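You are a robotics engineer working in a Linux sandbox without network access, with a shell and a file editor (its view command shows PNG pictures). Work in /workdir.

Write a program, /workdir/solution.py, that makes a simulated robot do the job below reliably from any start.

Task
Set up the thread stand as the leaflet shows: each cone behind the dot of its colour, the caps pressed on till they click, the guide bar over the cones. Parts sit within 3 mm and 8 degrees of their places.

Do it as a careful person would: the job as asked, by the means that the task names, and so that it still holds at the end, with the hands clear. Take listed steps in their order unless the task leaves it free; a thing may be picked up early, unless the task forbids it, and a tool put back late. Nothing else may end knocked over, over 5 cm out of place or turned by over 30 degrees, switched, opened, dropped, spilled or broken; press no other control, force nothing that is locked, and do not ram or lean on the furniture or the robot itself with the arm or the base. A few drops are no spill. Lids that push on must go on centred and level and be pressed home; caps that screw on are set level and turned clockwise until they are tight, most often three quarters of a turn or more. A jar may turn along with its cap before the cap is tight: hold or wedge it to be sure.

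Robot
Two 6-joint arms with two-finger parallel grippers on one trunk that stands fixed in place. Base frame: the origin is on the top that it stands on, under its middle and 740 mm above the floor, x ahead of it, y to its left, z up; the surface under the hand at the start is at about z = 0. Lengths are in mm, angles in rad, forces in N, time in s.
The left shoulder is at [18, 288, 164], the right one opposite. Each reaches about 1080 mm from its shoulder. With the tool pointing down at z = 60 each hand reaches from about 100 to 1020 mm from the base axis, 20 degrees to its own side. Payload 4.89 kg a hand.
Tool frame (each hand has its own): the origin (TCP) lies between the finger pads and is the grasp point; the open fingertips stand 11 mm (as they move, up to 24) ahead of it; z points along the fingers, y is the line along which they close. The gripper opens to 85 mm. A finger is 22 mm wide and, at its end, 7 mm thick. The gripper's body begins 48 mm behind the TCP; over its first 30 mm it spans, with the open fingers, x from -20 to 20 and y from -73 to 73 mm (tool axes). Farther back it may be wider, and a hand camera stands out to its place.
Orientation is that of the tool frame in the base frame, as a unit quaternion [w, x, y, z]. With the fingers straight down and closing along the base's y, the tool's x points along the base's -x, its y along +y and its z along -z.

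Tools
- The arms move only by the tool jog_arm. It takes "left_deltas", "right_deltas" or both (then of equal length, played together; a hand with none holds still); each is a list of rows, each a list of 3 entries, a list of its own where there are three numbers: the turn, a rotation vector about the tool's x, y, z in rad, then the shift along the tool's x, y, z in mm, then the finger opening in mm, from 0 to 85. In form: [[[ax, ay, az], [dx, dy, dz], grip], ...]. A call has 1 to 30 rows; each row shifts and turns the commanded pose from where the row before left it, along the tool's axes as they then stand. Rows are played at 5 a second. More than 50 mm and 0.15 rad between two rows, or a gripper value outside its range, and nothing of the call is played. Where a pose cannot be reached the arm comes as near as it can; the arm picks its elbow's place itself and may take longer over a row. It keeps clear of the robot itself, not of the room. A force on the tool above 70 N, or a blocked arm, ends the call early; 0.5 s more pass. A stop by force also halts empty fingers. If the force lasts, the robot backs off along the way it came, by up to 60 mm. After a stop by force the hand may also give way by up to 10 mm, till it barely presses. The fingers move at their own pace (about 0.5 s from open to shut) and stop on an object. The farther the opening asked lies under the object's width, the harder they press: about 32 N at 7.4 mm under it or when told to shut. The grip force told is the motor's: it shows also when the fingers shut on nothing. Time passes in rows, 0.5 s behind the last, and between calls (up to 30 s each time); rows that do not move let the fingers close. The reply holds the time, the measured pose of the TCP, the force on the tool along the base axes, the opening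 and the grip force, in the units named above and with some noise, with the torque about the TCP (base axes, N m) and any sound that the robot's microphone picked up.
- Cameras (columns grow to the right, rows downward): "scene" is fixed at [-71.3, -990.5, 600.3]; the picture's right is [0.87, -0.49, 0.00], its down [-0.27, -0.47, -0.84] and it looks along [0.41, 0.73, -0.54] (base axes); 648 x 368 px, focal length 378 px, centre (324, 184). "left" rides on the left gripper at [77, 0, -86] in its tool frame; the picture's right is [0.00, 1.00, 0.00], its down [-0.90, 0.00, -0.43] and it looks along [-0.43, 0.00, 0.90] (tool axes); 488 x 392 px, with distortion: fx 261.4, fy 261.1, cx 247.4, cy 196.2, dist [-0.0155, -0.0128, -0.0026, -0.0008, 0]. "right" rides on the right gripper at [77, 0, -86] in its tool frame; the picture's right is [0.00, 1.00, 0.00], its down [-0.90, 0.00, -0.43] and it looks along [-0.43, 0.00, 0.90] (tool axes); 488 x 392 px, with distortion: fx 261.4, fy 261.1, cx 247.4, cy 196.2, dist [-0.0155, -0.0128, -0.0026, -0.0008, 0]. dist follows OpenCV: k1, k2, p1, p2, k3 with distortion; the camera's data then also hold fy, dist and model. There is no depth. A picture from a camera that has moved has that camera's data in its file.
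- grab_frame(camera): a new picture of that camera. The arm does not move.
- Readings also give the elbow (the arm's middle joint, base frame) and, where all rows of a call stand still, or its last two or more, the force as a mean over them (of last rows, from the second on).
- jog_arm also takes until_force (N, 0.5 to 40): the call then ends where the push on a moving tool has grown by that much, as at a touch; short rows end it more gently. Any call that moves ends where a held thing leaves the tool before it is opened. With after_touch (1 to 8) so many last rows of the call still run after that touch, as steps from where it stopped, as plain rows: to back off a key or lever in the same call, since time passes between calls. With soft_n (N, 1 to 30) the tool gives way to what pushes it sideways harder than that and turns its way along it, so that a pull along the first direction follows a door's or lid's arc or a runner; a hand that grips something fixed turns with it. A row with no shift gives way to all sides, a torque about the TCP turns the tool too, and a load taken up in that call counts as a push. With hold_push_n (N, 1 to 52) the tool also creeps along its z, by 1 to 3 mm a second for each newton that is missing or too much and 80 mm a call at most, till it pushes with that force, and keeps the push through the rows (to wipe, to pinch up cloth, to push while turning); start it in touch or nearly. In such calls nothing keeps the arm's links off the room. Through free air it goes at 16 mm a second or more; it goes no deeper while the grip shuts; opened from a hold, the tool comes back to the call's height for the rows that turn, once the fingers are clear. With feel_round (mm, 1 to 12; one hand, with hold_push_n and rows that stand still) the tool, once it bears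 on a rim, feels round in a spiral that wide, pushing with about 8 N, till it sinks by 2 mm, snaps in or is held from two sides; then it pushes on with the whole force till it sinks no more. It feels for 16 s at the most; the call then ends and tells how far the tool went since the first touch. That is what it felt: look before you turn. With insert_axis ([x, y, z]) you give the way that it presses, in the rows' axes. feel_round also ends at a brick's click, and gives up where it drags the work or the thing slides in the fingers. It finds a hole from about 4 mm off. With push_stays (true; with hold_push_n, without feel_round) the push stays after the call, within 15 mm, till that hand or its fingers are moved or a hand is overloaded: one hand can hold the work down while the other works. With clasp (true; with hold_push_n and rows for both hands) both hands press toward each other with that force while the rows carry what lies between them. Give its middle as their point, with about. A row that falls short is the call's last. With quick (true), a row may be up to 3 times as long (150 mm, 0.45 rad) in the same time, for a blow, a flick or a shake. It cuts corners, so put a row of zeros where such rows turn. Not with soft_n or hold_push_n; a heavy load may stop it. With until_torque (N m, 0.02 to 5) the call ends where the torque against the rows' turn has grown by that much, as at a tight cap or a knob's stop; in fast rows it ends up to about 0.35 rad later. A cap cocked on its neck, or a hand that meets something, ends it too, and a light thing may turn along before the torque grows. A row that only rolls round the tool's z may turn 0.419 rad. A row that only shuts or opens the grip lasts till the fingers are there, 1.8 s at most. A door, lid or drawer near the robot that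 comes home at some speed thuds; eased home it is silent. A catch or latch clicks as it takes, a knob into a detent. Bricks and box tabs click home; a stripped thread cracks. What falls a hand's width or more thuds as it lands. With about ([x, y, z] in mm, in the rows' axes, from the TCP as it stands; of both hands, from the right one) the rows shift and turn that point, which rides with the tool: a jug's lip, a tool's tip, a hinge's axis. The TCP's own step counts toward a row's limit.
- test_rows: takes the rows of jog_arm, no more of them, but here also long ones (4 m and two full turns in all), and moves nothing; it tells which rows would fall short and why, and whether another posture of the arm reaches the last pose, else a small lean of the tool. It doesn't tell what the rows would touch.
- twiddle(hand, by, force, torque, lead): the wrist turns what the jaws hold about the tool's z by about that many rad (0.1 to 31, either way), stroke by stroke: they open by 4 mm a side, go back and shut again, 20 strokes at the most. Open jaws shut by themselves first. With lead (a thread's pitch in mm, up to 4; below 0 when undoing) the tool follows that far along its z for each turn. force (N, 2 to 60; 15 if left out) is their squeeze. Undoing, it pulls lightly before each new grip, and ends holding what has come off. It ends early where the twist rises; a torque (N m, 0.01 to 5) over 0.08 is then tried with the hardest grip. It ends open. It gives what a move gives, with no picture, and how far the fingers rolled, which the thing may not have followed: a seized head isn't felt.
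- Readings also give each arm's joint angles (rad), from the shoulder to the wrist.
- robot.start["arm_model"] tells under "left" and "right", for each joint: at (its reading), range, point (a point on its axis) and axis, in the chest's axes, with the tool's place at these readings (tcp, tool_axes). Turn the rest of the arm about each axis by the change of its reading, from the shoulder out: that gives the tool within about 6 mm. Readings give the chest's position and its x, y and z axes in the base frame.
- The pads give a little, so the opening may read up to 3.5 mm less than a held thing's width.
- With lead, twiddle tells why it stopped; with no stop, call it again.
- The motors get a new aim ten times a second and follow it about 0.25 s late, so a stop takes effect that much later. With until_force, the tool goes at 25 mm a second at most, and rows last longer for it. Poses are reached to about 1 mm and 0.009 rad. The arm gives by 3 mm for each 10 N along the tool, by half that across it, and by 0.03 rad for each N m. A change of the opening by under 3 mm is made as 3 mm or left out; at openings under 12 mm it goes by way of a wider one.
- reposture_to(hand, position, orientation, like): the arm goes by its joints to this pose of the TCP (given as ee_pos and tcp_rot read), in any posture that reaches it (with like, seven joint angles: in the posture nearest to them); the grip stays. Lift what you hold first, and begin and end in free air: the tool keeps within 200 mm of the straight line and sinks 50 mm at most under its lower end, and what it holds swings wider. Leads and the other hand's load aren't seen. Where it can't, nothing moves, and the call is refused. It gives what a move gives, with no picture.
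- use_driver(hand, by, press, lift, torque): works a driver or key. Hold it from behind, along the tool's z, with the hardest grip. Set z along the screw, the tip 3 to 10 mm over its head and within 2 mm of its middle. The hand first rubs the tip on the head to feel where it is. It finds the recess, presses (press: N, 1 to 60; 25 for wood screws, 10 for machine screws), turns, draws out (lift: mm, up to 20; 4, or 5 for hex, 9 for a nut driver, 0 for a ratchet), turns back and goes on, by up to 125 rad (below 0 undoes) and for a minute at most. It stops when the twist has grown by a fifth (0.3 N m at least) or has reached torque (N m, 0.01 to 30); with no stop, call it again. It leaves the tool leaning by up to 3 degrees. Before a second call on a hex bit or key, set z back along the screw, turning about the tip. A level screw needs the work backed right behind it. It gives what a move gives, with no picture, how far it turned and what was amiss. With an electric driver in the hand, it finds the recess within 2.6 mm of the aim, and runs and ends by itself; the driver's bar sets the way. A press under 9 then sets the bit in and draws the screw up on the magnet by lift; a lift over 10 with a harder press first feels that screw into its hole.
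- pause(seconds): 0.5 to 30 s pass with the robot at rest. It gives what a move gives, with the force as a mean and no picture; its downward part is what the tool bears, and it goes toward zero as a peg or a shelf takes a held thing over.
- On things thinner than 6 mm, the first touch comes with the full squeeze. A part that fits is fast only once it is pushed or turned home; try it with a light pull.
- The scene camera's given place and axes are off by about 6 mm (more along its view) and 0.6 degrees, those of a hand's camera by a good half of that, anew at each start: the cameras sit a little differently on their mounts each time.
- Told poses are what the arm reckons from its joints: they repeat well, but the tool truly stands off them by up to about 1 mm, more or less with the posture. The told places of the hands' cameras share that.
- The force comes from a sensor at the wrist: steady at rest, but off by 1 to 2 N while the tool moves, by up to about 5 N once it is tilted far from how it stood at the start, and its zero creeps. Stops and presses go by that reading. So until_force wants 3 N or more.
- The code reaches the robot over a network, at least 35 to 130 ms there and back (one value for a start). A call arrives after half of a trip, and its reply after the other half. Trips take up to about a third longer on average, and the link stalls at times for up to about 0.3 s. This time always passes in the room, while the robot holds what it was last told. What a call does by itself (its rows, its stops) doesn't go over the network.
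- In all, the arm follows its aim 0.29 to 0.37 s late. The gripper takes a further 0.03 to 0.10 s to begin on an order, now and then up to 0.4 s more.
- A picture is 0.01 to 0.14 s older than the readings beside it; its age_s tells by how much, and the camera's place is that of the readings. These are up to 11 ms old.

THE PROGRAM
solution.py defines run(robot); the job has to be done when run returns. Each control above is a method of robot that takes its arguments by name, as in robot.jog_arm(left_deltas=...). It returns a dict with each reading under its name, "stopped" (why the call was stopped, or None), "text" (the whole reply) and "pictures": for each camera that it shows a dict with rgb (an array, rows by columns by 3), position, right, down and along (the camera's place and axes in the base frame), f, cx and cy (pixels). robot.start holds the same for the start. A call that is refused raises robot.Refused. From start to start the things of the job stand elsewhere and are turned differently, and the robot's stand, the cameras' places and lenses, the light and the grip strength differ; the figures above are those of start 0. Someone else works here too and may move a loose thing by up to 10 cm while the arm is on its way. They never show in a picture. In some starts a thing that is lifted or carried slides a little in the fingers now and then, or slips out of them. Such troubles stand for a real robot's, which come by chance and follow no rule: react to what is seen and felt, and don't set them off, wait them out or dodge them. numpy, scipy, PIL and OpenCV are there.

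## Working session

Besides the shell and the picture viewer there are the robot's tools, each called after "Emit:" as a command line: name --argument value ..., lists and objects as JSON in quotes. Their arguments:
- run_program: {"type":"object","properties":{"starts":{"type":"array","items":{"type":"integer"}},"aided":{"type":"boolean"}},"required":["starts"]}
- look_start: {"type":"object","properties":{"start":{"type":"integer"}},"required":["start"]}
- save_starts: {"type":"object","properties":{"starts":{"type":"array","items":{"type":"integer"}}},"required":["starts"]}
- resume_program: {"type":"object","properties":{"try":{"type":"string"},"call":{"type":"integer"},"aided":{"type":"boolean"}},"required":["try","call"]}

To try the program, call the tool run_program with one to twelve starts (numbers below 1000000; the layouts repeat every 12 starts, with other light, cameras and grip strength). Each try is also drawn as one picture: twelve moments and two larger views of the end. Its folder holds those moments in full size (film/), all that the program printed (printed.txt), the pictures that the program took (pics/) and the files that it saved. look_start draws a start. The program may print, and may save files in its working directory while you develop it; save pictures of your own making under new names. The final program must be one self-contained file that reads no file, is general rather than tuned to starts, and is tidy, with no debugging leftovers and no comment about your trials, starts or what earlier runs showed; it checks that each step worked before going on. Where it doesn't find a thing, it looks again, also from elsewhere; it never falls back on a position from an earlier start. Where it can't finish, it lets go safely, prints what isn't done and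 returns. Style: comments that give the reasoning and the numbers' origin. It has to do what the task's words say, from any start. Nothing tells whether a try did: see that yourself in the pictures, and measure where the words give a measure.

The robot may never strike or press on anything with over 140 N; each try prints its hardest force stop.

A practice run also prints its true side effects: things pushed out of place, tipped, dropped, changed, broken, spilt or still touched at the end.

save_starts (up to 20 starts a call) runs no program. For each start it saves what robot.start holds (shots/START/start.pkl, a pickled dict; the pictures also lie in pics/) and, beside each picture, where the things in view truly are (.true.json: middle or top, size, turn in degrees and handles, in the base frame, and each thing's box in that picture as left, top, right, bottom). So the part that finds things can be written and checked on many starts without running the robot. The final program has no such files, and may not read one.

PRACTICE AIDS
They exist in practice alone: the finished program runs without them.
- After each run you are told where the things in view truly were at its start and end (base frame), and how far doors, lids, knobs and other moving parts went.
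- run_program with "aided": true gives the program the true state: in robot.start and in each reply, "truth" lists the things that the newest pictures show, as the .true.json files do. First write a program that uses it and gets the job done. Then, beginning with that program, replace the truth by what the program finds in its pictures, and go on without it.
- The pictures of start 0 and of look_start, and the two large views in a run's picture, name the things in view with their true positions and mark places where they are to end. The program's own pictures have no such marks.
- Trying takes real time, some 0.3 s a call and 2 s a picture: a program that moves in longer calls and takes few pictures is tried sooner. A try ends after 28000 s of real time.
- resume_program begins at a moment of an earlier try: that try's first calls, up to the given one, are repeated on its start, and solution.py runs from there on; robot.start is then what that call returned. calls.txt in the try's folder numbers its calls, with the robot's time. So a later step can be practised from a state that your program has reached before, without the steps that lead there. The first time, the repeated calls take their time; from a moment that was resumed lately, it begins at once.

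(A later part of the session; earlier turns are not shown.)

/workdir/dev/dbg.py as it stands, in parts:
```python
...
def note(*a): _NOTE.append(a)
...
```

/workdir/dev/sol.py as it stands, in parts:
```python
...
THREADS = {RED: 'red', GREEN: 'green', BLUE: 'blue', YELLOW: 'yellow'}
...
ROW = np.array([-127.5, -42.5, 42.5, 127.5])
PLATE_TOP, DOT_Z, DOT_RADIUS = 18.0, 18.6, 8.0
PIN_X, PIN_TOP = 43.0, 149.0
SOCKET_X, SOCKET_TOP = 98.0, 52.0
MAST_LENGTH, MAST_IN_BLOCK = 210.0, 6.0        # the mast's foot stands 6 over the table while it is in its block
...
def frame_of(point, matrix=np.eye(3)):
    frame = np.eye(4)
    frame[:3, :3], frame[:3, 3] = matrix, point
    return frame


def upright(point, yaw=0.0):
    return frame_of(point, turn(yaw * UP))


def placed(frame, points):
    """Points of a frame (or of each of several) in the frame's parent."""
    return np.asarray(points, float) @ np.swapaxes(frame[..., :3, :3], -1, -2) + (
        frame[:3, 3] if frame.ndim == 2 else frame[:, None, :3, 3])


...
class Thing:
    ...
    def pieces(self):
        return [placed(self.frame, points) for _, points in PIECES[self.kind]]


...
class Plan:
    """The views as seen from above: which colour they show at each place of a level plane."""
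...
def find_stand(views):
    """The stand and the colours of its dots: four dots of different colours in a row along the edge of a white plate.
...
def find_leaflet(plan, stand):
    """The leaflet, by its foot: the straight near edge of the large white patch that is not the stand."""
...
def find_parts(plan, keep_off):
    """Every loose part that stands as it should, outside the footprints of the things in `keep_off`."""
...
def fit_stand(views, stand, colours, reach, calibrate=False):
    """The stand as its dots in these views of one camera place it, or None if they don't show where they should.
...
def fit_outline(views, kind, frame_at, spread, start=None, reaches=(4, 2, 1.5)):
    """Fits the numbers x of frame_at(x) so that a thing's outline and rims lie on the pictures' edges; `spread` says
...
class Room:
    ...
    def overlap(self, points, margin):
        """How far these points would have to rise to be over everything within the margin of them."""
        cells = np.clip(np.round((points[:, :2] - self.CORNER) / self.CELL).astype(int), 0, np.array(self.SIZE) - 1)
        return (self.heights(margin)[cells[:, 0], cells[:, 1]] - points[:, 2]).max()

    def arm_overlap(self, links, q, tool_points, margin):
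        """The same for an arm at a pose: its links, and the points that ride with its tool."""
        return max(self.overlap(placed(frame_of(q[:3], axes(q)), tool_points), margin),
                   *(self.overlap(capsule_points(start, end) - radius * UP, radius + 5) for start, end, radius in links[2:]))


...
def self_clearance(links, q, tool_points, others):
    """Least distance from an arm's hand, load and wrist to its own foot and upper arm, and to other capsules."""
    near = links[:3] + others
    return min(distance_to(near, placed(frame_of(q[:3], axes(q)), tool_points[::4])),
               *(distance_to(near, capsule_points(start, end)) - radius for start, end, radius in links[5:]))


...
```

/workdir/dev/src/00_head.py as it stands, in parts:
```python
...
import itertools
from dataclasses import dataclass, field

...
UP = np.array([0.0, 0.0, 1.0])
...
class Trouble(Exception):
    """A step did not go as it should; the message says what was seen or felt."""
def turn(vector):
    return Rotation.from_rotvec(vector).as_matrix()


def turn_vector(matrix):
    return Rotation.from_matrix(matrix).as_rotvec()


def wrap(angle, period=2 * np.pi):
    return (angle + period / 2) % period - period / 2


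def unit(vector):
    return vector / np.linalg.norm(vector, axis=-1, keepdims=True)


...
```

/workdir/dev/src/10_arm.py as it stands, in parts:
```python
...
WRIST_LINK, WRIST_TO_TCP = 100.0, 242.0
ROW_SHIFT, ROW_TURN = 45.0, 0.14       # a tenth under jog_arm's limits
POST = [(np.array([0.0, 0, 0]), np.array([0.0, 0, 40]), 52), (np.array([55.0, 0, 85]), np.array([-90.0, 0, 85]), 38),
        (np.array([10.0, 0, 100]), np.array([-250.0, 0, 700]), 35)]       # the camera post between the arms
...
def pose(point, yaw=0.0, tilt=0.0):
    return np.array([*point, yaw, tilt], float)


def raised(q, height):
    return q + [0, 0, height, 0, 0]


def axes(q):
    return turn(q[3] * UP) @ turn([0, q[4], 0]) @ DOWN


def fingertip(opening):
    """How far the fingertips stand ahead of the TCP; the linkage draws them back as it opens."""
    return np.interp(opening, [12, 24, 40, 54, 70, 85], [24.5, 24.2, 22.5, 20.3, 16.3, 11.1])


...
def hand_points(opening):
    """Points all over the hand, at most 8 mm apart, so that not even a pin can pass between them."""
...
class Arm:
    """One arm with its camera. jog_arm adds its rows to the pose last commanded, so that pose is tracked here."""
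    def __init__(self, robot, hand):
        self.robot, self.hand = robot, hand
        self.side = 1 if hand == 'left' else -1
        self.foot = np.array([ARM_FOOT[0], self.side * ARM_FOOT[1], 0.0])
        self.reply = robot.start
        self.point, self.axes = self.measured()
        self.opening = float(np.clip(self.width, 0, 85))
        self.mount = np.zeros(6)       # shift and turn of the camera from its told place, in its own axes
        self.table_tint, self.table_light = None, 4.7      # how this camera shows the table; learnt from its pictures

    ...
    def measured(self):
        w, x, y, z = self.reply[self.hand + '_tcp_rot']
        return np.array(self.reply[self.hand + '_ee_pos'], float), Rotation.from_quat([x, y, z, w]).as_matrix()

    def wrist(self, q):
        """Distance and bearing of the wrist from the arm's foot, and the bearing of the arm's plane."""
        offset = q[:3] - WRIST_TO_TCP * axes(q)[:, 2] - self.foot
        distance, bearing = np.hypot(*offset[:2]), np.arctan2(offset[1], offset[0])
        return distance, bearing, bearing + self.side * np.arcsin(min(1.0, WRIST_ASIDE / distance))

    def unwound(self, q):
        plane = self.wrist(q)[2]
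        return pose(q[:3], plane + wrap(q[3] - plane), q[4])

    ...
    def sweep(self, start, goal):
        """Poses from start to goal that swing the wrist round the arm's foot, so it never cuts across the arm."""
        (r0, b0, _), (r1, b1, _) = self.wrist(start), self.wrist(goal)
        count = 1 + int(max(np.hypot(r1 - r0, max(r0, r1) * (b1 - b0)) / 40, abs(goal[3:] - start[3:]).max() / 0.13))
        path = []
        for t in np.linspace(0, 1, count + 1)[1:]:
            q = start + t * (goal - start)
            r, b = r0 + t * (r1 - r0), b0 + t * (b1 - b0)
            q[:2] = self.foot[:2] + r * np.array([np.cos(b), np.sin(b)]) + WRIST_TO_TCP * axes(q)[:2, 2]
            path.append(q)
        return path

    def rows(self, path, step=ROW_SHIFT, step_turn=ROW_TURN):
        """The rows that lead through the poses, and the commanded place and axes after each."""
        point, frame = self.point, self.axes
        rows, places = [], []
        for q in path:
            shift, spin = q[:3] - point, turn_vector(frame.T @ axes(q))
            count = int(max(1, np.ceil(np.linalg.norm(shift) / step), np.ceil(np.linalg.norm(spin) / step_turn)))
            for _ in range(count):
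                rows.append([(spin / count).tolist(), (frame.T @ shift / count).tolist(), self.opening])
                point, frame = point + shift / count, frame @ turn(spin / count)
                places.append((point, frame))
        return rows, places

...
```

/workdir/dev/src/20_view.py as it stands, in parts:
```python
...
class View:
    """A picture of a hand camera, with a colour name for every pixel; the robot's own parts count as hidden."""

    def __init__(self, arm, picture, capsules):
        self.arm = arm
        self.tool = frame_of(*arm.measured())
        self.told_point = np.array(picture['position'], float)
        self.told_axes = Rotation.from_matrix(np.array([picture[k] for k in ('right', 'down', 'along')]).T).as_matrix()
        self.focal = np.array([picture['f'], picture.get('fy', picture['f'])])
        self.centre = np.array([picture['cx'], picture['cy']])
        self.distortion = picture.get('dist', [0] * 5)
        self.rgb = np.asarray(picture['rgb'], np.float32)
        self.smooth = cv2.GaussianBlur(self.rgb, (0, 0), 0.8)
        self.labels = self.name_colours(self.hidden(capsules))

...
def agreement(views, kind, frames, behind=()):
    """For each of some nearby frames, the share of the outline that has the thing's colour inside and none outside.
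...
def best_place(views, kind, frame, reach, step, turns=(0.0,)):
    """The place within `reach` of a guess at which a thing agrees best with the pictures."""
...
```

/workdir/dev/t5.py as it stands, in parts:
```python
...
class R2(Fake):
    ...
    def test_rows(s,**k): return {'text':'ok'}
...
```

```bash
cd /workdir && python3 - <<'EOF'
import re
p='dev/src/10_arm.py'; s=open(p).read()
i=s.index('    def rows(self, path'); 
s=s[:i]+'''    def rows(self, path):
        """One row for each pose of a path."""
        point, frame, rows = self.point, self.axes, []
        for q in path:
            rows.append([turn_vector(frame.T @ axes(q)).tolist(), (frame.T @ (q[:3] - point)).tolist(), self.opening])
            point, frame = q[:3], axes(q)
        return {self.hand + '_deltas': rows}

    def can_follow(self, path):
        """Asks the robot whether the path is in reach and clear of the robot itself."""
        keep = np.unique(np.linspace(len(path) - 1, 0, 30).round().astype(int))
        try:
            return 'fall short' not in self.robot.test_rows(**self.rows([path[i] for i in keep]))['text']
        except self.robot.Refused:
            return False

    def follow(self, path, step=ROW_SHIFT, guard=None):
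        """Moves through the poses. Returns True if a touch of `guard` newtons ended the move."""
        todo, last = [], self.q
        for q in path:
            change = np.r_[q[:3] - last[:3], wrap(q[3:] - last[3:])]
            count = 1 + int(max(np.linalg.norm(change[:3]) / step, np.linalg.norm(change[3:]) / ROW_TURN))
            todo += list(np.linspace(last, last + change, count + 1)[1:])
            last = todo[-1]
        while todo:
            batch, todo = todo[:30], todo[30:]
            self.reply = self.robot.jog_arm(**self.rows(batch), **({'until_force': guard} if guard else {}))
            self.point, self.axes = self.measured()
            stopped = self.reply['stopped'] or ''
            if 'left the tool' in stopped:
                # That is also told when one finger loses its light touch of a pad, so the grip itself is asked.
                if self.load and not self.holds():
                    raise Trouble(f'the {self.load.kind} slipped out of the fingers')
                todo = batch[1 + np.argmin([np.linalg.norm(q[:3] - self.point) for q in batch]):] + todo
            elif guard and 'force' in stopped:
                return True
            elif stopped or np.linalg.norm(self.point - batch[-1][:3]) > 6:
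                raise Trouble(stopped or f'the {self.hand} arm fell short of its aim')
            else:
                # The arm rests within about 1 mm and 0.009 rad of its aim, on either side: leaning a little toward
                # each reading keeps the tracked pose from drifting.
                self.point = 0.75 * batch[-1][:3] + 0.25 * self.point
                self.axes = axes(batch[-1]) @ turn(0.25 * turn_vector(axes(batch[-1]).T @ self.axes))
        return False

    def grip(self, opening):
        """Three still rows let the fingers settle. Returns the opening that they came to."""
        self.opening = float(opening)
        self.reply = self.robot.jog_arm(**{self.hand + '_deltas': [[[0, 0, 0], [0, 0, 0], self.opening]] * 3})
        return self.width

    def holds(self):
        """Whether something is between the fingers. Empty, they show under 0.4 N unless they are shut."""
        for _ in range(2):
            if self.grip(self.opening) > 5 and self.reply[self.hand + '_gripper_force'] > 1:
                return True
        return False
'''
s=s.replace("""        self.mount = np.zeros(6) ""","""        self.load = None               # the thing in the fingers, in the tool frame
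        self.mount = np.zeros(6) """)
s=s.replace("""ROW_SHIFT, ROW_TURN = 45.0, 0.14       # a tenth under jog_arm's limits""","""ROW_SHIFT, ROW_TURN = 45.0, 0.135      # a tenth under jog_arm's limits""")
s=s.replace("""        count = 1 + int(max(np.hypot(r1 - r0, max(r0, r1) * (b1 - b0)) / 40, abs(goal[3:] - start[3:]).max() / 0.13))
        path = []
        for t in np.linspace(0, 1, count + 1)[1:]:""","""        count = 1 + int(max(np.hypot(r1 - r0, max(r0, r1) * (b1 - b0)) / 40, np.linalg.norm((goal - start)[3:]) / 0.13))
        path = []
        for t in np.linspace(0, 1, count + 1):""")
open(p,'w').write(s)
p='dev/src/00_head.py'; s=open(p).read(); s=s.replace('import dataclass, field','import dataclass'); open(p,'w').write(s)
p='dev/src/20_view.py'; s=open(p).read()
s=s.replace("""    def __init__(self, arm, picture, capsules):""","""    def __init__(self, arm, picture, capsules):""")
open(p,'w').write(s)
EOF
cat > dev/src/60_job.py <<'EOF'
# ---------------------------------------------------------------------------------------------------------------
# The job.
# ---------------------------------------------------------------------------------------------------------------

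@dataclass(frozen=True)
class Handling:
    opening: float                     # before the grip: some 5 mm free on each side, more where it may lean
    width: float                       # of the part where it is held
    tip_z: float                       # of the fingertips over the part's underside
    entry: float                       # of the underside when it reaches what it goes on or into
    seat: float                        # of the underside when it is home
    squeeze: float = 0.0               # the opening asked for; 0 gives the full 32 N


HANDLING = {
    # Felt squashes, and its hole with it: at 46 of 54 mm the pad is held with 3 N; from 42 mm on it binds on the pin.
    'pad': Handling(64, 46.4, 1.8, PIN_TOP, PLATE_TOP, squeeze=46),
    'holder': Handling(41, 29, 31, PIN_TOP, PLATE_TOP + 9),
    **{name: Handling(58, 44.5, 73, PIN_TOP, PLATE_TOP + 13) for name in THREADS.values()},
    'cap': Handling(33, 22, 5.2, PIN_TOP, 137),
    'mast': Handling(30, 12, 170, SOCKET_TOP, PLATE_TOP),
    'bar': Handling(38, 24, 5.5, PLATE_TOP + MAST_LENGTH, PLATE_TOP + MAST_LENGTH - 20),
}

# Poses of the left hand (mirrored for the right) that show the table from the arms' feet to the leaflet. They are
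# high enough to need no knowledge of what stands there.
SURVEY = [(340, 40, 420, 0, 0.3), (430, 190, 420, 0, 0), (400, 330, 420, -0.2, 0.5), (400, 590, 420, 0.25, 0.4),
          (450, 470, 420, 0, 0.05)]
PARK = (420, 520, 430, 0, 0)
# Poses in the stand's frame whose heights, turns and leans tell a camera's shift from its turn.
CALIBRATION = [(20, -30, 290, 0.9, 0), (20, 30, 290, -0.9, 0), (40, 0, 300, 0, 0.5), (43, -40, 190, 0, 0),
               (43, 40, 190, 0, 0.4)]
# The chamfers catch a part within about 1.5 mm, so places 2 mm apart leave no gap; depth (x) is the least sure.
PECKS = [(0, 0), (0, 0), (2, 0), (-2, 0), (1, 1.8), (-1, -1.8), (1, -1.8), (-1, 1.8), (4, 0), (-4, 0)]
TOUCH = 4.0                            # the force reading is off by up to 2 N while the tool moves
HOVER = 70.0
TRIES = 6


class Job:
    def __init__(self, robot):
        self.robot = robot
        self.arms = [Arm(robot, hand) for hand in ('left', 'right')]
        self.active = None             # the arm at work; the other is parked
        self.stand = self.colours = self.leaflet = None
        self.loose = []
        self.fitted = []               # in the stand's frame
        self.taken = None              # the part last taken as it stood, and the pose that took it

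    # --- Moving ------------------------------------------------------------------------------------------------

    def things(self):
        on_stand = [Thing(thing.kind, self.stand.frame @ thing.frame) for thing in self.fitted]
        return [thing for thing in (self.stand, self.leaflet) if thing] + on_stand + self.loose

    def other(self, arm):
        return self.arms[1 - self.arms.index(arm)]

    @staticmethod
    def parked(arm):
        return np.array(PARK) * [1, arm.side, 1, 1, 1]

    @staticmethod
    def tool_points(arm):
        points = [hand_points(HANDLING[arm.load.kind].width if arm.load else arm.opening)]
        for piece in arm.load.pieces() if arm.load else []:
            points += [np.linspace(piece, np.roll(piece, k, 0), 200 // len(piece) + 1).reshape(-1, 3) for k in (2, 4)]
        return np.vstack(points)

    def route(self, arm, goal, then=()):
        """Straight up, across at a height that clears everything by 20 mm, and straight down to the goal.
        None if the arm can't go that way and on through the poses `then`."""
        room, points = Room(self.things()), self.tool_points(arm)
        start, goal = arm.q, arm.unwound(goal)
        level = max(start[2], goal[2])
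        across = arm.sweep(raised(start, level - start[2]), raised(goal, level - goal[2]))
        links = [arm.links(q) for q in across]
        if any(link is None for link in links):
            return None
        rise = max(0, *(room.arm_overlap(link, q, points, 15) + 20 for link, q in zip(links, across)))
        others = POST + self.other(arm).links(self.parked(self.other(arm)))
        for extra in (0, 60, 140) if rise < 500 else ():
            path = [raised(q, rise + extra) for q in across]
            links = [arm.links(q) for q in path]
            # The robot keeps its links apart by itself, but it doesn't know what the hand holds.
            if all(link and self_clearance(link, q, points, others) > 0 for link, q in zip(links, path)) \
                    and arm.can_follow(path + [goal, *then]):
                return path + [goal]
        return None

    def travel(self, arm, goal):
        self.use(arm)
        path = self.route(arm, goal)
        if path is None:
            raise Trouble(f'no clear way for the {arm.hand} arm to {goal[:3].round()}')
        arm.follow(path)

    def use(self, arm):
        if self.active not in (None, arm):
            self.travel(self.active, self.parked(self.active))
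        self.active = arm

    @staticmethod
    def lower(arm, depth, step=5, guard=TOUCH):
        """Straight down. Returns True if it touched something."""
        return arm.follow([raised(arm.q, -depth)], step, guard)

    # --- Looking -----------------------------------------------------------------------------------------------

    def look(self, arm):
        picture = self.robot.grab_frame(camera=arm.hand)['pictures'][arm.hand]
        other = self.other(arm)
        return View(arm, picture, POST + (arm.links(arm.q) or [])[:5] + (other.links(other.q) or []))

    def survey_views(self):
        views = []
        for arm in sorted(self.arms, key=lambda arm: arm is not self.active):
            for q in np.array(SURVEY) * [1, arm.side, 1, arm.side, 1]:
                self.travel(arm, q)
                if arm.opening < 85:
                    arm.grip(85)
                views.append(self.look(arm))
        return views

    def find_things(self, views):
        plan = Plan(views)
        self.leaflet = find_leaflet(plan, self.stand) or self.leaflet
        self.loose = find_parts(plan, [thing for thing in (self.stand, self.leaflet) if thing])
        if not any(thing.kind == 'mast' for thing in self.fitted):
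            self.loose += [Thing('mast', block.frame @ frame_of(MAST_IN_BLOCK * UP))
                           for block in self.loose if block.kind == 'block']

    def get_ready(self):
        """Lifts the hands clear, finds everything and calibrates both cameras."""
        for arm in self.arms:
            arm.follow([raised(arm.q, PARK[2] - arm.q[2])])
        for arm in self.arms:
            arm.follow(arm.sweep(arm.q, self.parked(arm)))
        views = self.survey_views()
        stand, self.colours = find_stand(views)
        if stand is None:
            raise Trouble('the stand is not to be seen')
        for arm in self.arms:
            self.stand = fit_stand([view for view in views if view.arm is arm], stand, self.colours, 25, True) or stand
        self.find_things(views)
        for arm in self.arms[::-1]:
            own = [view for view in views if view.arm is arm]
            for q in CALIBRATION:
                self.travel(arm, pose(placed(self.stand.frame, q[:3]), self.stand.yaw + q[3], q[4]))
                own.append(self.look(arm))
            stand = fit_stand(own, self.stand, self.colours, 25, True)
            if stand is None:
                raise Trouble('the dots do not agree between the pictures')
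            self.stand = stand
        self.find_things(views)

    def survey(self):
        views = self.survey_views()
        stand = fit_stand(views, self.stand, self.colours, 10) or find_stand(views)[0]
        if stand is None:
            raise Trouble('the stand is not to be seen')
        self.stand = stand
        self.find_things(views)

    def see_stand(self, view):
        stand = fit_stand([view], self.stand, self.colours, 10)
        if stand is None:
            raise Trouble('the dots are not where they were')
        self.stand = stand

    # --- Taking ------------------------------------------------------------------------------------------------

    @staticmethod
    def grip_pose(thing, yaw, tilt):
        """The pose at which the fingers take a thing. A leaning finger takes it near its lowest corner."""
        handling = HANDLING[thing.kind]
        aside = 7.7 * min(1.0, tilt / 0.6)
        spot = placed(thing.frame, handling.tip_z * UP) + (11 - aside) * np.sin(tilt) * UP
        return pose(spot - axes(pose(spot, yaw, tilt)) @ (-aside, 0, fingertip(handling.width)), yaw, tilt)

    def plan_grip(self, thing):
        """The arm, grip and way there: as upright, roomy and little turned as the neighbours and the robot allow."""
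        handling = HANDLING[thing.kind]
        room = Room([other for other in self.things() if other is not thing])
        points = np.vstack([hand_points(handling.opening), hand_points(handling.width)[::3]])
        yaws = thing.yaw + {'bar': np.zeros(1), 'mast': np.arange(4) * np.pi / 2}.get(thing.kind, np.arange(24) * np.pi / 12)
        options = []
        for arm, yaw, tilt in itertools.product(self.arms, yaws, (0, 0.3, 0.55, 0.75)):
            q = arm.unwound(self.grip_pose(thing, yaw, tilt))
            roll, links = abs(q[3] - arm.wrist(q)[2]), arm.links(q)
            others = POST + self.other(arm).links(self.parked(self.other(arm)))
            if links is None or roll > 2.8 or self_clearance(links, q, points, others) < 8:
                continue
            tightness = next((cost for margin, cost in ((9, 0), (5, 1.5), (2, 7)) if
                              room.arm_overlap(links, q, points, margin) < -3), None)
            if tightness is not None:
                cost = tightness + 8 * tilt + 0.4 * roll + 0.3 * abs(q[3]) + np.linalg.norm(q[:3] - arm.foot) / 200
                options.append((cost + 0.5 * (arm is not self.active), arm, q))
        for _, arm, q in sorted(options, key=lambda option: option[0])[:60]:
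            self.use(arm)
            arm.opening = handling.opening
            path = self.route(arm, raised(q, HOVER), then=[q])
            if path:
                return arm, q, path
        raise Trouble(f'no grip on the {thing.kind} clears its neighbours')

    def locate(self, view, thing):
        """A thing's place from close by."""
        if thing.kind == 'mast':
            block = self.locate(view, Thing('block', upright(thing.point * [1, 1, 0], thing.yaw)))
            return self.locate_mast(view, block.frame @ frame_of(MAST_IN_BLOCK * UP))
        turns = np.radians(np.arange(-6, 7, 2)) if thing.kind in ('bar', 'block') else (0.0,)
        rough = best_place([view], thing.kind, thing.frame, 8, 1, turns)
        if rough.match < 0.5:
            note('locate', thing.kind, thing.frame, rough.match)
            raise Trouble(f'the {thing.kind} is not where it was')

        def frame_at(x):
            return upright(rough.point + x[:3], rough.yaw + x[3])

        x, share = fit_outline([view], thing.kind, frame_at, (2, 2, 0.4, 0.03 if len(turns) > 1 else 1e-4))
        note('locate', thing.kind, frame_at(x), rough.match, share)
        return Thing(thing.kind, frame_at(x), share)

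    @staticmethod
    def locate_mast(view, frame):
        """The mast stands loose in its hole and may lean by 0.03 either way."""
        def frame_at(x):
            return frame @ frame_of((0, 0, 0), turn((x[0], x[1], 0)))

        x, share = fit_outline([view], 'mast', frame_at, (0.02, 0.02), reaches=(8, 4, 2, 1.5))
        note('locate', 'mast', frame_at(x), x, share)
        return Thing('mast', frame_at(x), share)

    def take(self, thing):
        handling = HANDLING[thing.kind]
        arm, q, path = self.plan_grip(thing)
        arm.follow(path)
        seen = self.locate(self.look(arm), thing)
        q = self.grip_pose(seen, q[3] + (wrap(seen.yaw - thing.yaw) if thing.kind in ('bar', 'mast') else 0), q[4])
        arm.follow([raised(q, HOVER - 15)])
        if arm.follow([q], 5, TOUCH) and arm.q[2] > q[2] + 2:
            raise Trouble(f'the hand touched something {arm.q[2] - q[2]:.0f} mm short of the {thing.kind}')
        if np.linalg.norm(self.locate(self.look(arm), seen).point - seen.point) > 3:
            raise Trouble(f'the {thing.kind} is not between the fingers')
        arm.grip(handling.squeeze)
        if not arm.holds() or abs(arm.width - handling.width) > 4:
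            raise Trouble(f'the fingers shut to {arm.width} mm on the {thing.kind}')
        # The jaws bring the part to their middle, and square ones in line with them.
        held = np.linalg.inv(frame_of(*arm.measured())) @ seen.frame
        rise = unit(held[:3, 2] * [1, 0, 1])
        arm.load = Thing(thing.kind, frame_of(held[:3, 3] * [1, 0, 1], np.c_[np.cross([0, 1, 0], rise), [0, 1, 0], rise]))
        self.taken = seen, q
        self.loose.remove(thing)
        arm.follow([raised(arm.q, 40)], 10)
        return arm

    @staticmethod
    def let_go(arm):
        """Opens the fingers no wider than they came in."""
        arm.grip(HANDLING[arm.load.kind].opening)
        arm.load = None

    def put_back(self, arm):
        thing, q = self.taken
        self.travel(arm, self.pose_for_load(arm, thing.point + 45 * UP, q[3]))
        self.lower(arm, 45, 3)
        self.let_go(arm)
        self.loose.append(thing)

    # --- Fitting -----------------------------------------------------------------------------------------------

    @staticmethod
    def pose_for_load(arm, point, yaw):
        """The pose at which the held part stands upright with its underside at a point."""
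        rise = arm.load.frame[:3, 2]
        q = pose(point, yaw, np.arctan2(rise[0], -rise[2]))
        return pose(point - axes(q) @ arm.load.point, yaw, q[4])

    @staticmethod
    def load_point(arm):
        return placed(frame_of(*arm.measured()), arm.load.point)

    def bring(self, arm, point):
        """Moves the held part's underside to a point close by, reckoned from where the arm truly rests."""
        arm.follow([arm.q + [*(point - self.load_point(arm)), 0, 0]], 10, 2 * TOUCH)

    @staticmethod
    def measure_load(view):
        """Finds how the part sits in the fingers."""
        load = view.arm.load
        pivot = np.array([0, 0, fingertip(HANDLING[load.kind].width) - 5])
        squash = np.diag([1, view.arm.width / 54 if load.kind == 'pad' else 1, 1, 1])

        def held_at(x):
            return frame_of(pivot + x[:3], turn((0, x[3], 0))) @ frame_of(-pivot) @ load.frame

        x, share = fit_outline([view], load.kind, lambda x: view.tool @ held_at(x) @ squash, (1, 0.5, 0.5, 0.01))
        note('load', load.kind, view.tool @ held_at(x) @ squash, x, share)
        if share < 0.45:
            raise Trouble(f'the {load.kind} does not sit in the fingers as it did')
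        view.arm.load = Thing(load.kind, held_at(x), share)

    def enter(self, arm, place):
        """Lowers the held part 7 mm past the mouth of its place. If it lands on the rim, it is lifted, measured anew
        and tried beside there."""
        kind = arm.load.kind

        def over(height, aside=(0, 0)):
            return placed(self.stand.frame, (*np.add(place, aside), HANDLING[kind].entry + height))

        self.travel(arm, self.pose_for_load(arm, over(22), self.stand.yaw))
        for aside in PECKS:
            view = self.look(arm)
            self.see_stand(view)
            self.measure_load(view)
            arm.follow([self.pose_for_load(arm, over(18, aside), self.stand.yaw)])
            self.bring(arm, over(12, aside))
            self.bring(arm, over(4, aside))
            if not self.lower(arm, 11, step=1.5):
                # No touch is no proof: a lightly held pad tips out of the way, and the stand may have been moved.
                view = self.look(arm)
                self.see_stand(view)
                self.measure_load(view)
                if np.linalg.norm(self.load_point(arm) - over(-7)) < 4:
                    return
            note('peck', kind, aside, self.load_point(arm) - over(0))
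            arm.follow([raised(arm.q, over(22)[2] - self.load_point(arm)[2])], 10)
        raise Trouble(f'the {kind} does not go in')

    def put_on(self, arm, place):
        """Brings the held part to its place on the stand (x, y in the stand's frame) and lets go of it there."""
        kind = arm.load.kind
        handling = HANDLING[kind]
        self.enter(arm, place)

        def to_seat():
            return self.load_point(arm)[2] - self.stand.point[2] - handling.seat

        if kind in ('pad', 'holder'):
            # The pin's top comes up to the palm before a pad or a holder is down; these slide the last of the way.
            hand = placed(frame_of(arm.q[:3], axes(arm.q)), hand_points(handling.opening))
            room_below = -Room([self.stand]).overlap(hand, 3) - 5
            if self.lower(arm, min(room_below, to_seat() - 3), guard=8):
                raise Trouble(f'the {kind} sticks on its pin')
        else:
            if to_seat() > 12:
                self.lower(arm, to_seat() - 6, guard=8)
            self.lower(arm, 16, step=1.5, guard=20 if kind == 'cap' else 6)
            note('seat', kind, to_seat(), 'snap' in arm.reply['text'])
            if abs(to_seat()) > 3:
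                raise Trouble(f'the {kind} stops {to_seat():.1f} mm over its seat')
        self.let_go(arm)
        self.loose.append(Thing(kind, self.stand.frame @ frame_of((*place, handling.seat))))

    def seen_in_place(self, kind, place):
        """Looks at a place on the stand. Returns the part, in the stand's frame, if it sits there."""
        handling, arm = HANDLING[kind], self.active
        back = 110 if kind == 'holder' else 50
        self.travel(arm, pose(placed(self.stand.frame, (place[0] - back, place[1], max(200, handling.entry + 70))), self.stand.yaw))
        view = self.look(arm)
        self.see_stand(view)
        frame = self.stand.frame @ frame_of((*place, handling.seat))
        if kind == 'mast':
            seen = self.locate_mast(view, frame)
        else:
            behind = [p for t in self.things() if t.kind == 'pad' for p in t.pieces()] if kind == 'holder' else []
            x, share = fit_outline([view], kind, lambda x: frame @ frame_of(x[:3], turn((0, x[3], 0))), (1, 1, 2, 0.05 if kind == 'bar' else 0.01))
            match = agreement([view], kind, frame[None], behind)[0]
            note('check', kind, frame, match, x, share)
            seen = Thing(kind, frame, share if kind in ('cap', 'bar') else match)
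        return Thing(kind, np.linalg.inv(self.stand.frame) @ seen.frame) if seen.match > 0.35 else None

    def recover(self):
        """Frees the hand, and looks at the whole table again."""
        arm = self.active
        if arm.load and arm.holds():
            self.put_back(arm)
        elif arm.load:
            self.let_go(arm)
        self.survey()

    def fit(self, kind, place):
        for attempt in range(TRIES):
            try:
                if attempt:
                    self.recover()
                seen = attempt and self.seen_in_place(kind, place)
                if not seen:
                    spot = placed(self.stand.frame, (*place, 0))
                    parts = [thing for thing in self.loose if thing.kind == kind]
                    if not parts:
                        raise Trouble(f'no {kind} is to be seen')
                    self.put_on(self.take(min(parts, key=lambda thing: np.linalg.norm(thing.point - spot))), place)
                    seen = self.seen_in_place(kind, place)
                    self.loose.pop()
                if seen:
                    self.fitted.append(seen)
                    return
                raise Trouble(f'the {kind} does not show in its place')
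            except Trouble as trouble:
                print(f'{kind}: {trouble}')
                note('trouble', kind, str(trouble))
                self.look(self.active)
                if attempt >= 2 and 'to be seen' in str(trouble): break
        raise Trouble(f'the {kind} could not be fitted')

    def steps(self):
        pins = [(PIN_X, y) for y in ROW]
        return ([('pad', pin) for pin in pins] + [('holder', pin) for pin in pins]
                + [(THREADS[colour], pin) for colour, pin in zip(self.colours, pins)] + [('cap', pin) for pin in pins]
                + [('mast', (SOCKET_X, 0)), ('bar', (SOCKET_X, 0))])

    def run(self):
        try:
            self.get_ready()
            for kind, place in self.steps():
                if kind == 'bar':
                    place = placed(self.fitted[-1].frame, MAST_LENGTH * UP)[:2]
                self.fit(kind, place)
            self.travel(self.active, self.parked(self.active))
            print('done')
        except Trouble as trouble:
            print('not done:', trouble)


def run(robot):
    Job(robot).run()
EOF
dev/build.sh && python3 -c "import solution"
```

```text
(no output)
```

Emit:
run_program --starts '[36,37,38,39]' --aided true

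```text
start 36: the program ran to its end; ended at 781 s after 629 calls; force stops 0; side effects: none; picture: runs/015_start36/film.png
truly, at the start (base frame, mm): thread stand base middle [367.0, -152.0, 74.0], turned -89.0 degrees; felt pad middle [329.0, 262.0, 5.0], turned -35.0 degrees; cone holder middle [168.0, -341.0, 24.0], turned -46.0 degrees; yellow thread cone middle [427.0, -454.0, 53.0], turned -82.0 degrees; felt pad middle [269.0, 72.0, 5.0], turned -94.0 degrees; cone holder middle [209.0, -501.0, 24.0], turned 82.0 degrees; green thread cone middle [433.0, 91.0, 53.0], turned -98.0 degrees; felt pad middle [520.0, 9.0, 5.0], turned -113.0 degrees; cone holder middle [518.0, -214.0, 24.0], turned 158.0 degrees; red thread cone middle [485.0, -336.0, 53.0], turned -86.0 degrees; felt pad middle [282.0, 380.0, 5.0], turned -13.0 degrees; blue thread cone middle [509.0, 205.0, 53.0], turned 41.0 degrees; square mast middle [557.0, -550.0, 111.0], turned -121.0 degrees; thread guide bar middle [197.0, -147.0, 13.0], turned -78.0 degrees; spool cap middle [339.0, 182.0, 8.0], turned -88.0 degrees; spool cap middle [341.0, -485.0, 8.0], turned 39.0 degrees
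truly, at the end (base frame, mm): thread stand base middle [367.0, -152.0, 74.0], turned -89.0 degrees; felt pad middle [358.0, -109.0, 22.0], turned -39.0 degrees; yellow thread cone middle [354.0, -24.0, 83.0], turned -65.0 degrees; felt pad middle [360.0, -195.0, 22.0], turned -65.0 degrees; green thread cone middle [358.0, -110.0, 83.0], turned -81.0 degrees; felt pad middle [361.0, -279.0, 22.0], turned -78.0 degrees; red thread cone middle [360.0, -194.0, 83.0], turned -85.0 degrees; felt pad middle [355.0, -25.0, 22.0], turned -16.0 degrees; blue thread cone middle [361.0, -280.0, 83.0], turned 43.0 degrees; square mast middle [411.0, -150.0, 123.0], turned -89.0 degrees; thread guide bar middle [383.0, -151.0, 220.0], turned -89.0 degrees; spool cap middle [358.0, -109.0, 145.0], turned -66.0 degrees; spool cap middle [355.0, -24.0, 145.0], turned 70.0 degrees; spool cap middle [360.0, -194.0, 145.0], turned -113.0 degrees; spool cap middle [362.0, -279.0, 145.0], turned -111.0 degrees; mast holder middle [557.0, -550.0, 18.0], turned -121.0 degrees
red: no clear way for the left arm to [420 520 430]
bar: the bar does not show in its place
done
cpu 29

start 37: the program ran to its end; ended at 336 s after 267 calls; force stops 0; side effects: none; picture: runs/015_start37/film.png
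truly, at the start (base frame, mm): thread stand base middle [356.0, 100.0, 74.0], turned -91.0 degrees; felt pad middle [253.0, 482.0, 5.0], turned -179.0 degrees; cone holder middle [306.0, -405.0, 24.0], turned 149.0 degrees; yellow thread cone middle [418.0, -219.0, 53.0], turned -114.0 degrees; felt pad middle [351.0, 496.0, 5.0], turned 3.0 degrees; cone holder middle [113.0, 1.0, 24.0], turned -65.0 degrees; green thread cone middle [469.0, 330.0, 53.0], turned -4.0 degrees; felt pad middle [511.0, 243.0, 5.0], turned -28.0 degrees; cone holder middle [246.0, -249.0, 24.0], turned -95.0 degrees; red thread cone middle [487.0, -25.0, 53.0], turned -170.0 degrees; blue thread cone middle [478.0, 434.0, 53.0], turned -143.0 degrees; square mast middle [355.0, -318.0, 111.0], turned -99.0 degrees; thread guide bar middle [222.0, 139.0, 13.0], turned 91.0 degrees; spool cap middle [258.0, 359.0, 8.0], turned -124.0 degrees; spool cap middle [331.0, -221.0, 8.0], turned -125.0 degrees; spool cap middle [376.0, 346.0, 8.0], turned -89.0 degrees
truly, at the end (base frame, mm): thread stand base middle [356.0, 100.0, 74.0], turned -91.0 degrees; felt pad middle [348.0, 58.0, 23.0], turned -179.0 degrees; cone holder middle [351.0, 227.0, 51.0], turned 179.0 degrees; yellow thread cone middle [418.0, -219.0, 53.0], turned -114.0 degrees; felt pad middle [348.0, 142.0, 23.0], turned -26.0 degrees; cone holder middle [347.0, 57.0, 51.0], turned -74.0 degrees; green thread cone middle [469.0, 330.0, 53.0], turned -4.0 degrees; felt pad middle [345.0, -28.0, 23.0], turned -19.0 degrees; cone holder middle [349.0, 143.0, 51.0], turned -99.0 degrees; red thread cone middle [487.0, -25.0, 53.0], turned -170.0 degrees; felt pad middle [350.0, 227.0, 23.0], turned 24.0 degrees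; cone holder middle [345.0, -28.0, 51.0], turned -146.0 degrees; blue thread cone middle [478.0, 434.0, 53.0], turned -143.0 degrees; square mast middle [355.0, -318.0, 111.0], turned -99.0 degrees; thread guide bar middle [222.0, 139.0, 13.0], turned 91.0 degrees; spool cap middle [258.0, 359.0, 8.0], turned -124.0 degrees
blue: no clear way for the right arm to [ 420 -520  430]
blue: no clear way for the right arm to [340. -40. 420.]
blue: no clear way for the right arm to [340. -40. 420.]
blue: no clear way for the right arm to [340. -40. 420.]
blue: no clear way for the right arm to [340. -40. 420.]
blue: no clear way for the right arm to [340. -40. 420.]
not done: the blue could not be fitted
cpu 12

start 38: the program ran to its end; ended at 736 s after 610 calls; force stops 0; side effects: none; picture: runs/015_start38/film.png
truly, at the start (base frame, mm): thread stand base middle [385.0, -100.0, 74.0], turned -97.0 degrees; felt pad middle [338.0, 287.0, 5.0], turned -4.0 degrees; cone holder middle [128.0, -557.0, 24.0], turned -135.0 degrees; yellow thread cone middle [524.0, -378.0, 53.0], turned -74.0 degrees; felt pad middle [545.0, 342.0, 5.0], turned 83.0 degrees; cone holder middle [382.0, -600.0, 24.0], turned 108.0 degrees; green thread cone middle [501.0, 139.0, 53.0], turned -80.0 degrees; cone holder middle [157.0, -282.0, 24.0], turned 22.0 degrees; red thread cone middle [425.0, -373.0, 53.0], turned -80.0 degrees; felt pad middle [130.0, 170.0, 5.0], turned 11.0 degrees; cone holder middle [568.0, -470.0, 24.0], turned 87.0 degrees; blue thread cone middle [479.0, 239.0, 53.0], turned -146.0 degrees; square mast middle [395.0, -510.0, 111.0], turned -98.0 degrees; thread guide bar middle [233.0, -58.0, 13.0], turned -91.0 degrees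; spool cap middle [251.0, 174.0, 8.0], turned -109.0 degrees; spool cap middle [362.0, 191.0, 8.0], turned -118.0 degrees
truly, at the end (base frame, mm): thread stand base middle [385.0, -101.0, 74.0], turned -97.0 degrees; felt pad middle [372.0, -142.0, 22.0], turned -13.0 degrees; yellow thread cone middle [392.0, 26.0, 83.0], turned -80.0 degrees; felt pad middle [381.0, -57.0, 22.0], turned 63.0 degrees; green thread cone middle [382.0, -57.0, 83.0], turned -72.0 degrees; felt pad middle [392.0, 26.0, 22.0], turned -24.0 degrees; cone holder middle [362.0, -226.0, 50.0], turned -32.0 degrees; red thread cone middle [373.0, -142.0, 83.0], turned -71.0 degrees; felt pad middle [362.0, -227.0, 22.0], turned 39.0 degrees; cone holder middle [372.0, -142.0, 50.0], turned 103.0 degrees; blue thread cone middle [362.0, -226.0, 83.0], turned -152.0 degrees; square mast middle [429.0, -105.0, 123.0], turned -97.0 degrees; thread guide bar middle [401.0, -102.0, 220.0], turned -96.0 degrees; spool cap middle [391.0, 27.0, 145.0], turned -101.0 degrees; spool cap middle [372.0, -142.0, 145.0], turned -128.0 degrees; spool cap middle [382.0, -57.0, 145.0], turned -114.0 degrees
pad: the pad is not where it was
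done
cpu 29

start 39: the program ran to its end; ended at 757 s after 599 calls; force stops 0; side effects: none; picture: runs/015_start39/film.png
truly, at the start (base frame, mm): thread stand base middle [390.0, 21.0, 74.0], turned -88.0 degrees; felt pad middle [194.0, 419.0, 5.0], turned -10.0 degrees; cone holder middle [408.0, -201.0, 24.0], turned 84.0 degrees; yellow thread cone middle [413.0, -355.0, 53.0], turned -119.0 degrees; felt pad middle [335.0, 412.0, 5.0], turned 12.0 degrees; cone holder middle [449.0, -558.0, 24.0], turned 130.0 degrees; green thread cone middle [429.0, 252.0, 53.0], turned -160.0 degrees; felt pad middle [511.0, 80.0, 5.0], turned 2.0 degrees; cone holder middle [278.0, -373.0, 24.0], turned -165.0 degrees; red thread cone middle [510.0, -222.0, 53.0], turned -74.0 degrees; felt pad middle [159.0, 237.0, 5.0], turned 75.0 degrees; cone holder middle [390.0, -480.0, 24.0], turned 33.0 degrees; blue thread cone middle [545.0, 322.0, 53.0], turned -123.0 degrees; square mast middle [526.0, -400.0, 111.0], turned -122.0 degrees; thread guide bar middle [218.0, -77.0, 13.0], turned -111.0 degrees; spool cap middle [265.0, 264.0, 8.0], turned -71.0 degrees
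truly, at the end (base frame, mm): thread stand base middle [390.0, 21.0, 74.0], turned -88.0 degrees; felt pad middle [379.0, 148.0, 22.0], turned -10.0 degrees; cone holder middle [385.0, -106.0, 50.0], turned 76.0 degrees; yellow thread cone middle [378.0, 148.0, 83.0], turned -118.0 degrees; felt pad middle [380.0, 63.0, 22.0], turned -2.0 degrees; green thread cone middle [381.0, 63.0, 83.0], turned -159.0 degrees; felt pad middle [385.0, -107.0, 22.0], turned 16.0 degrees; cone holder middle [383.0, -22.0, 50.0], turned -165.0 degrees; red thread cone middle [383.0, -23.0, 83.0], turned -72.0 degrees; felt pad middle [383.0, -22.0, 22.0], turned 91.0 degrees; blue thread cone middle [386.0, -106.0, 83.0], turned -121.0 degrees; square mast middle [435.0, 22.0, 123.0], turned -88.0 degrees; thread guide bar middle [407.0, 21.0, 220.0], turned -88.0 degrees; spool cap middle [378.0, 148.0, 145.0], turned -69.0 degrees; spool cap middle [386.0, -107.0, 145.0], turned -89.0 degrees; spool cap middle [381.0, 63.0, 145.0], turned -94.0 degrees
green: the green is not where it was
done
cpu 29
```

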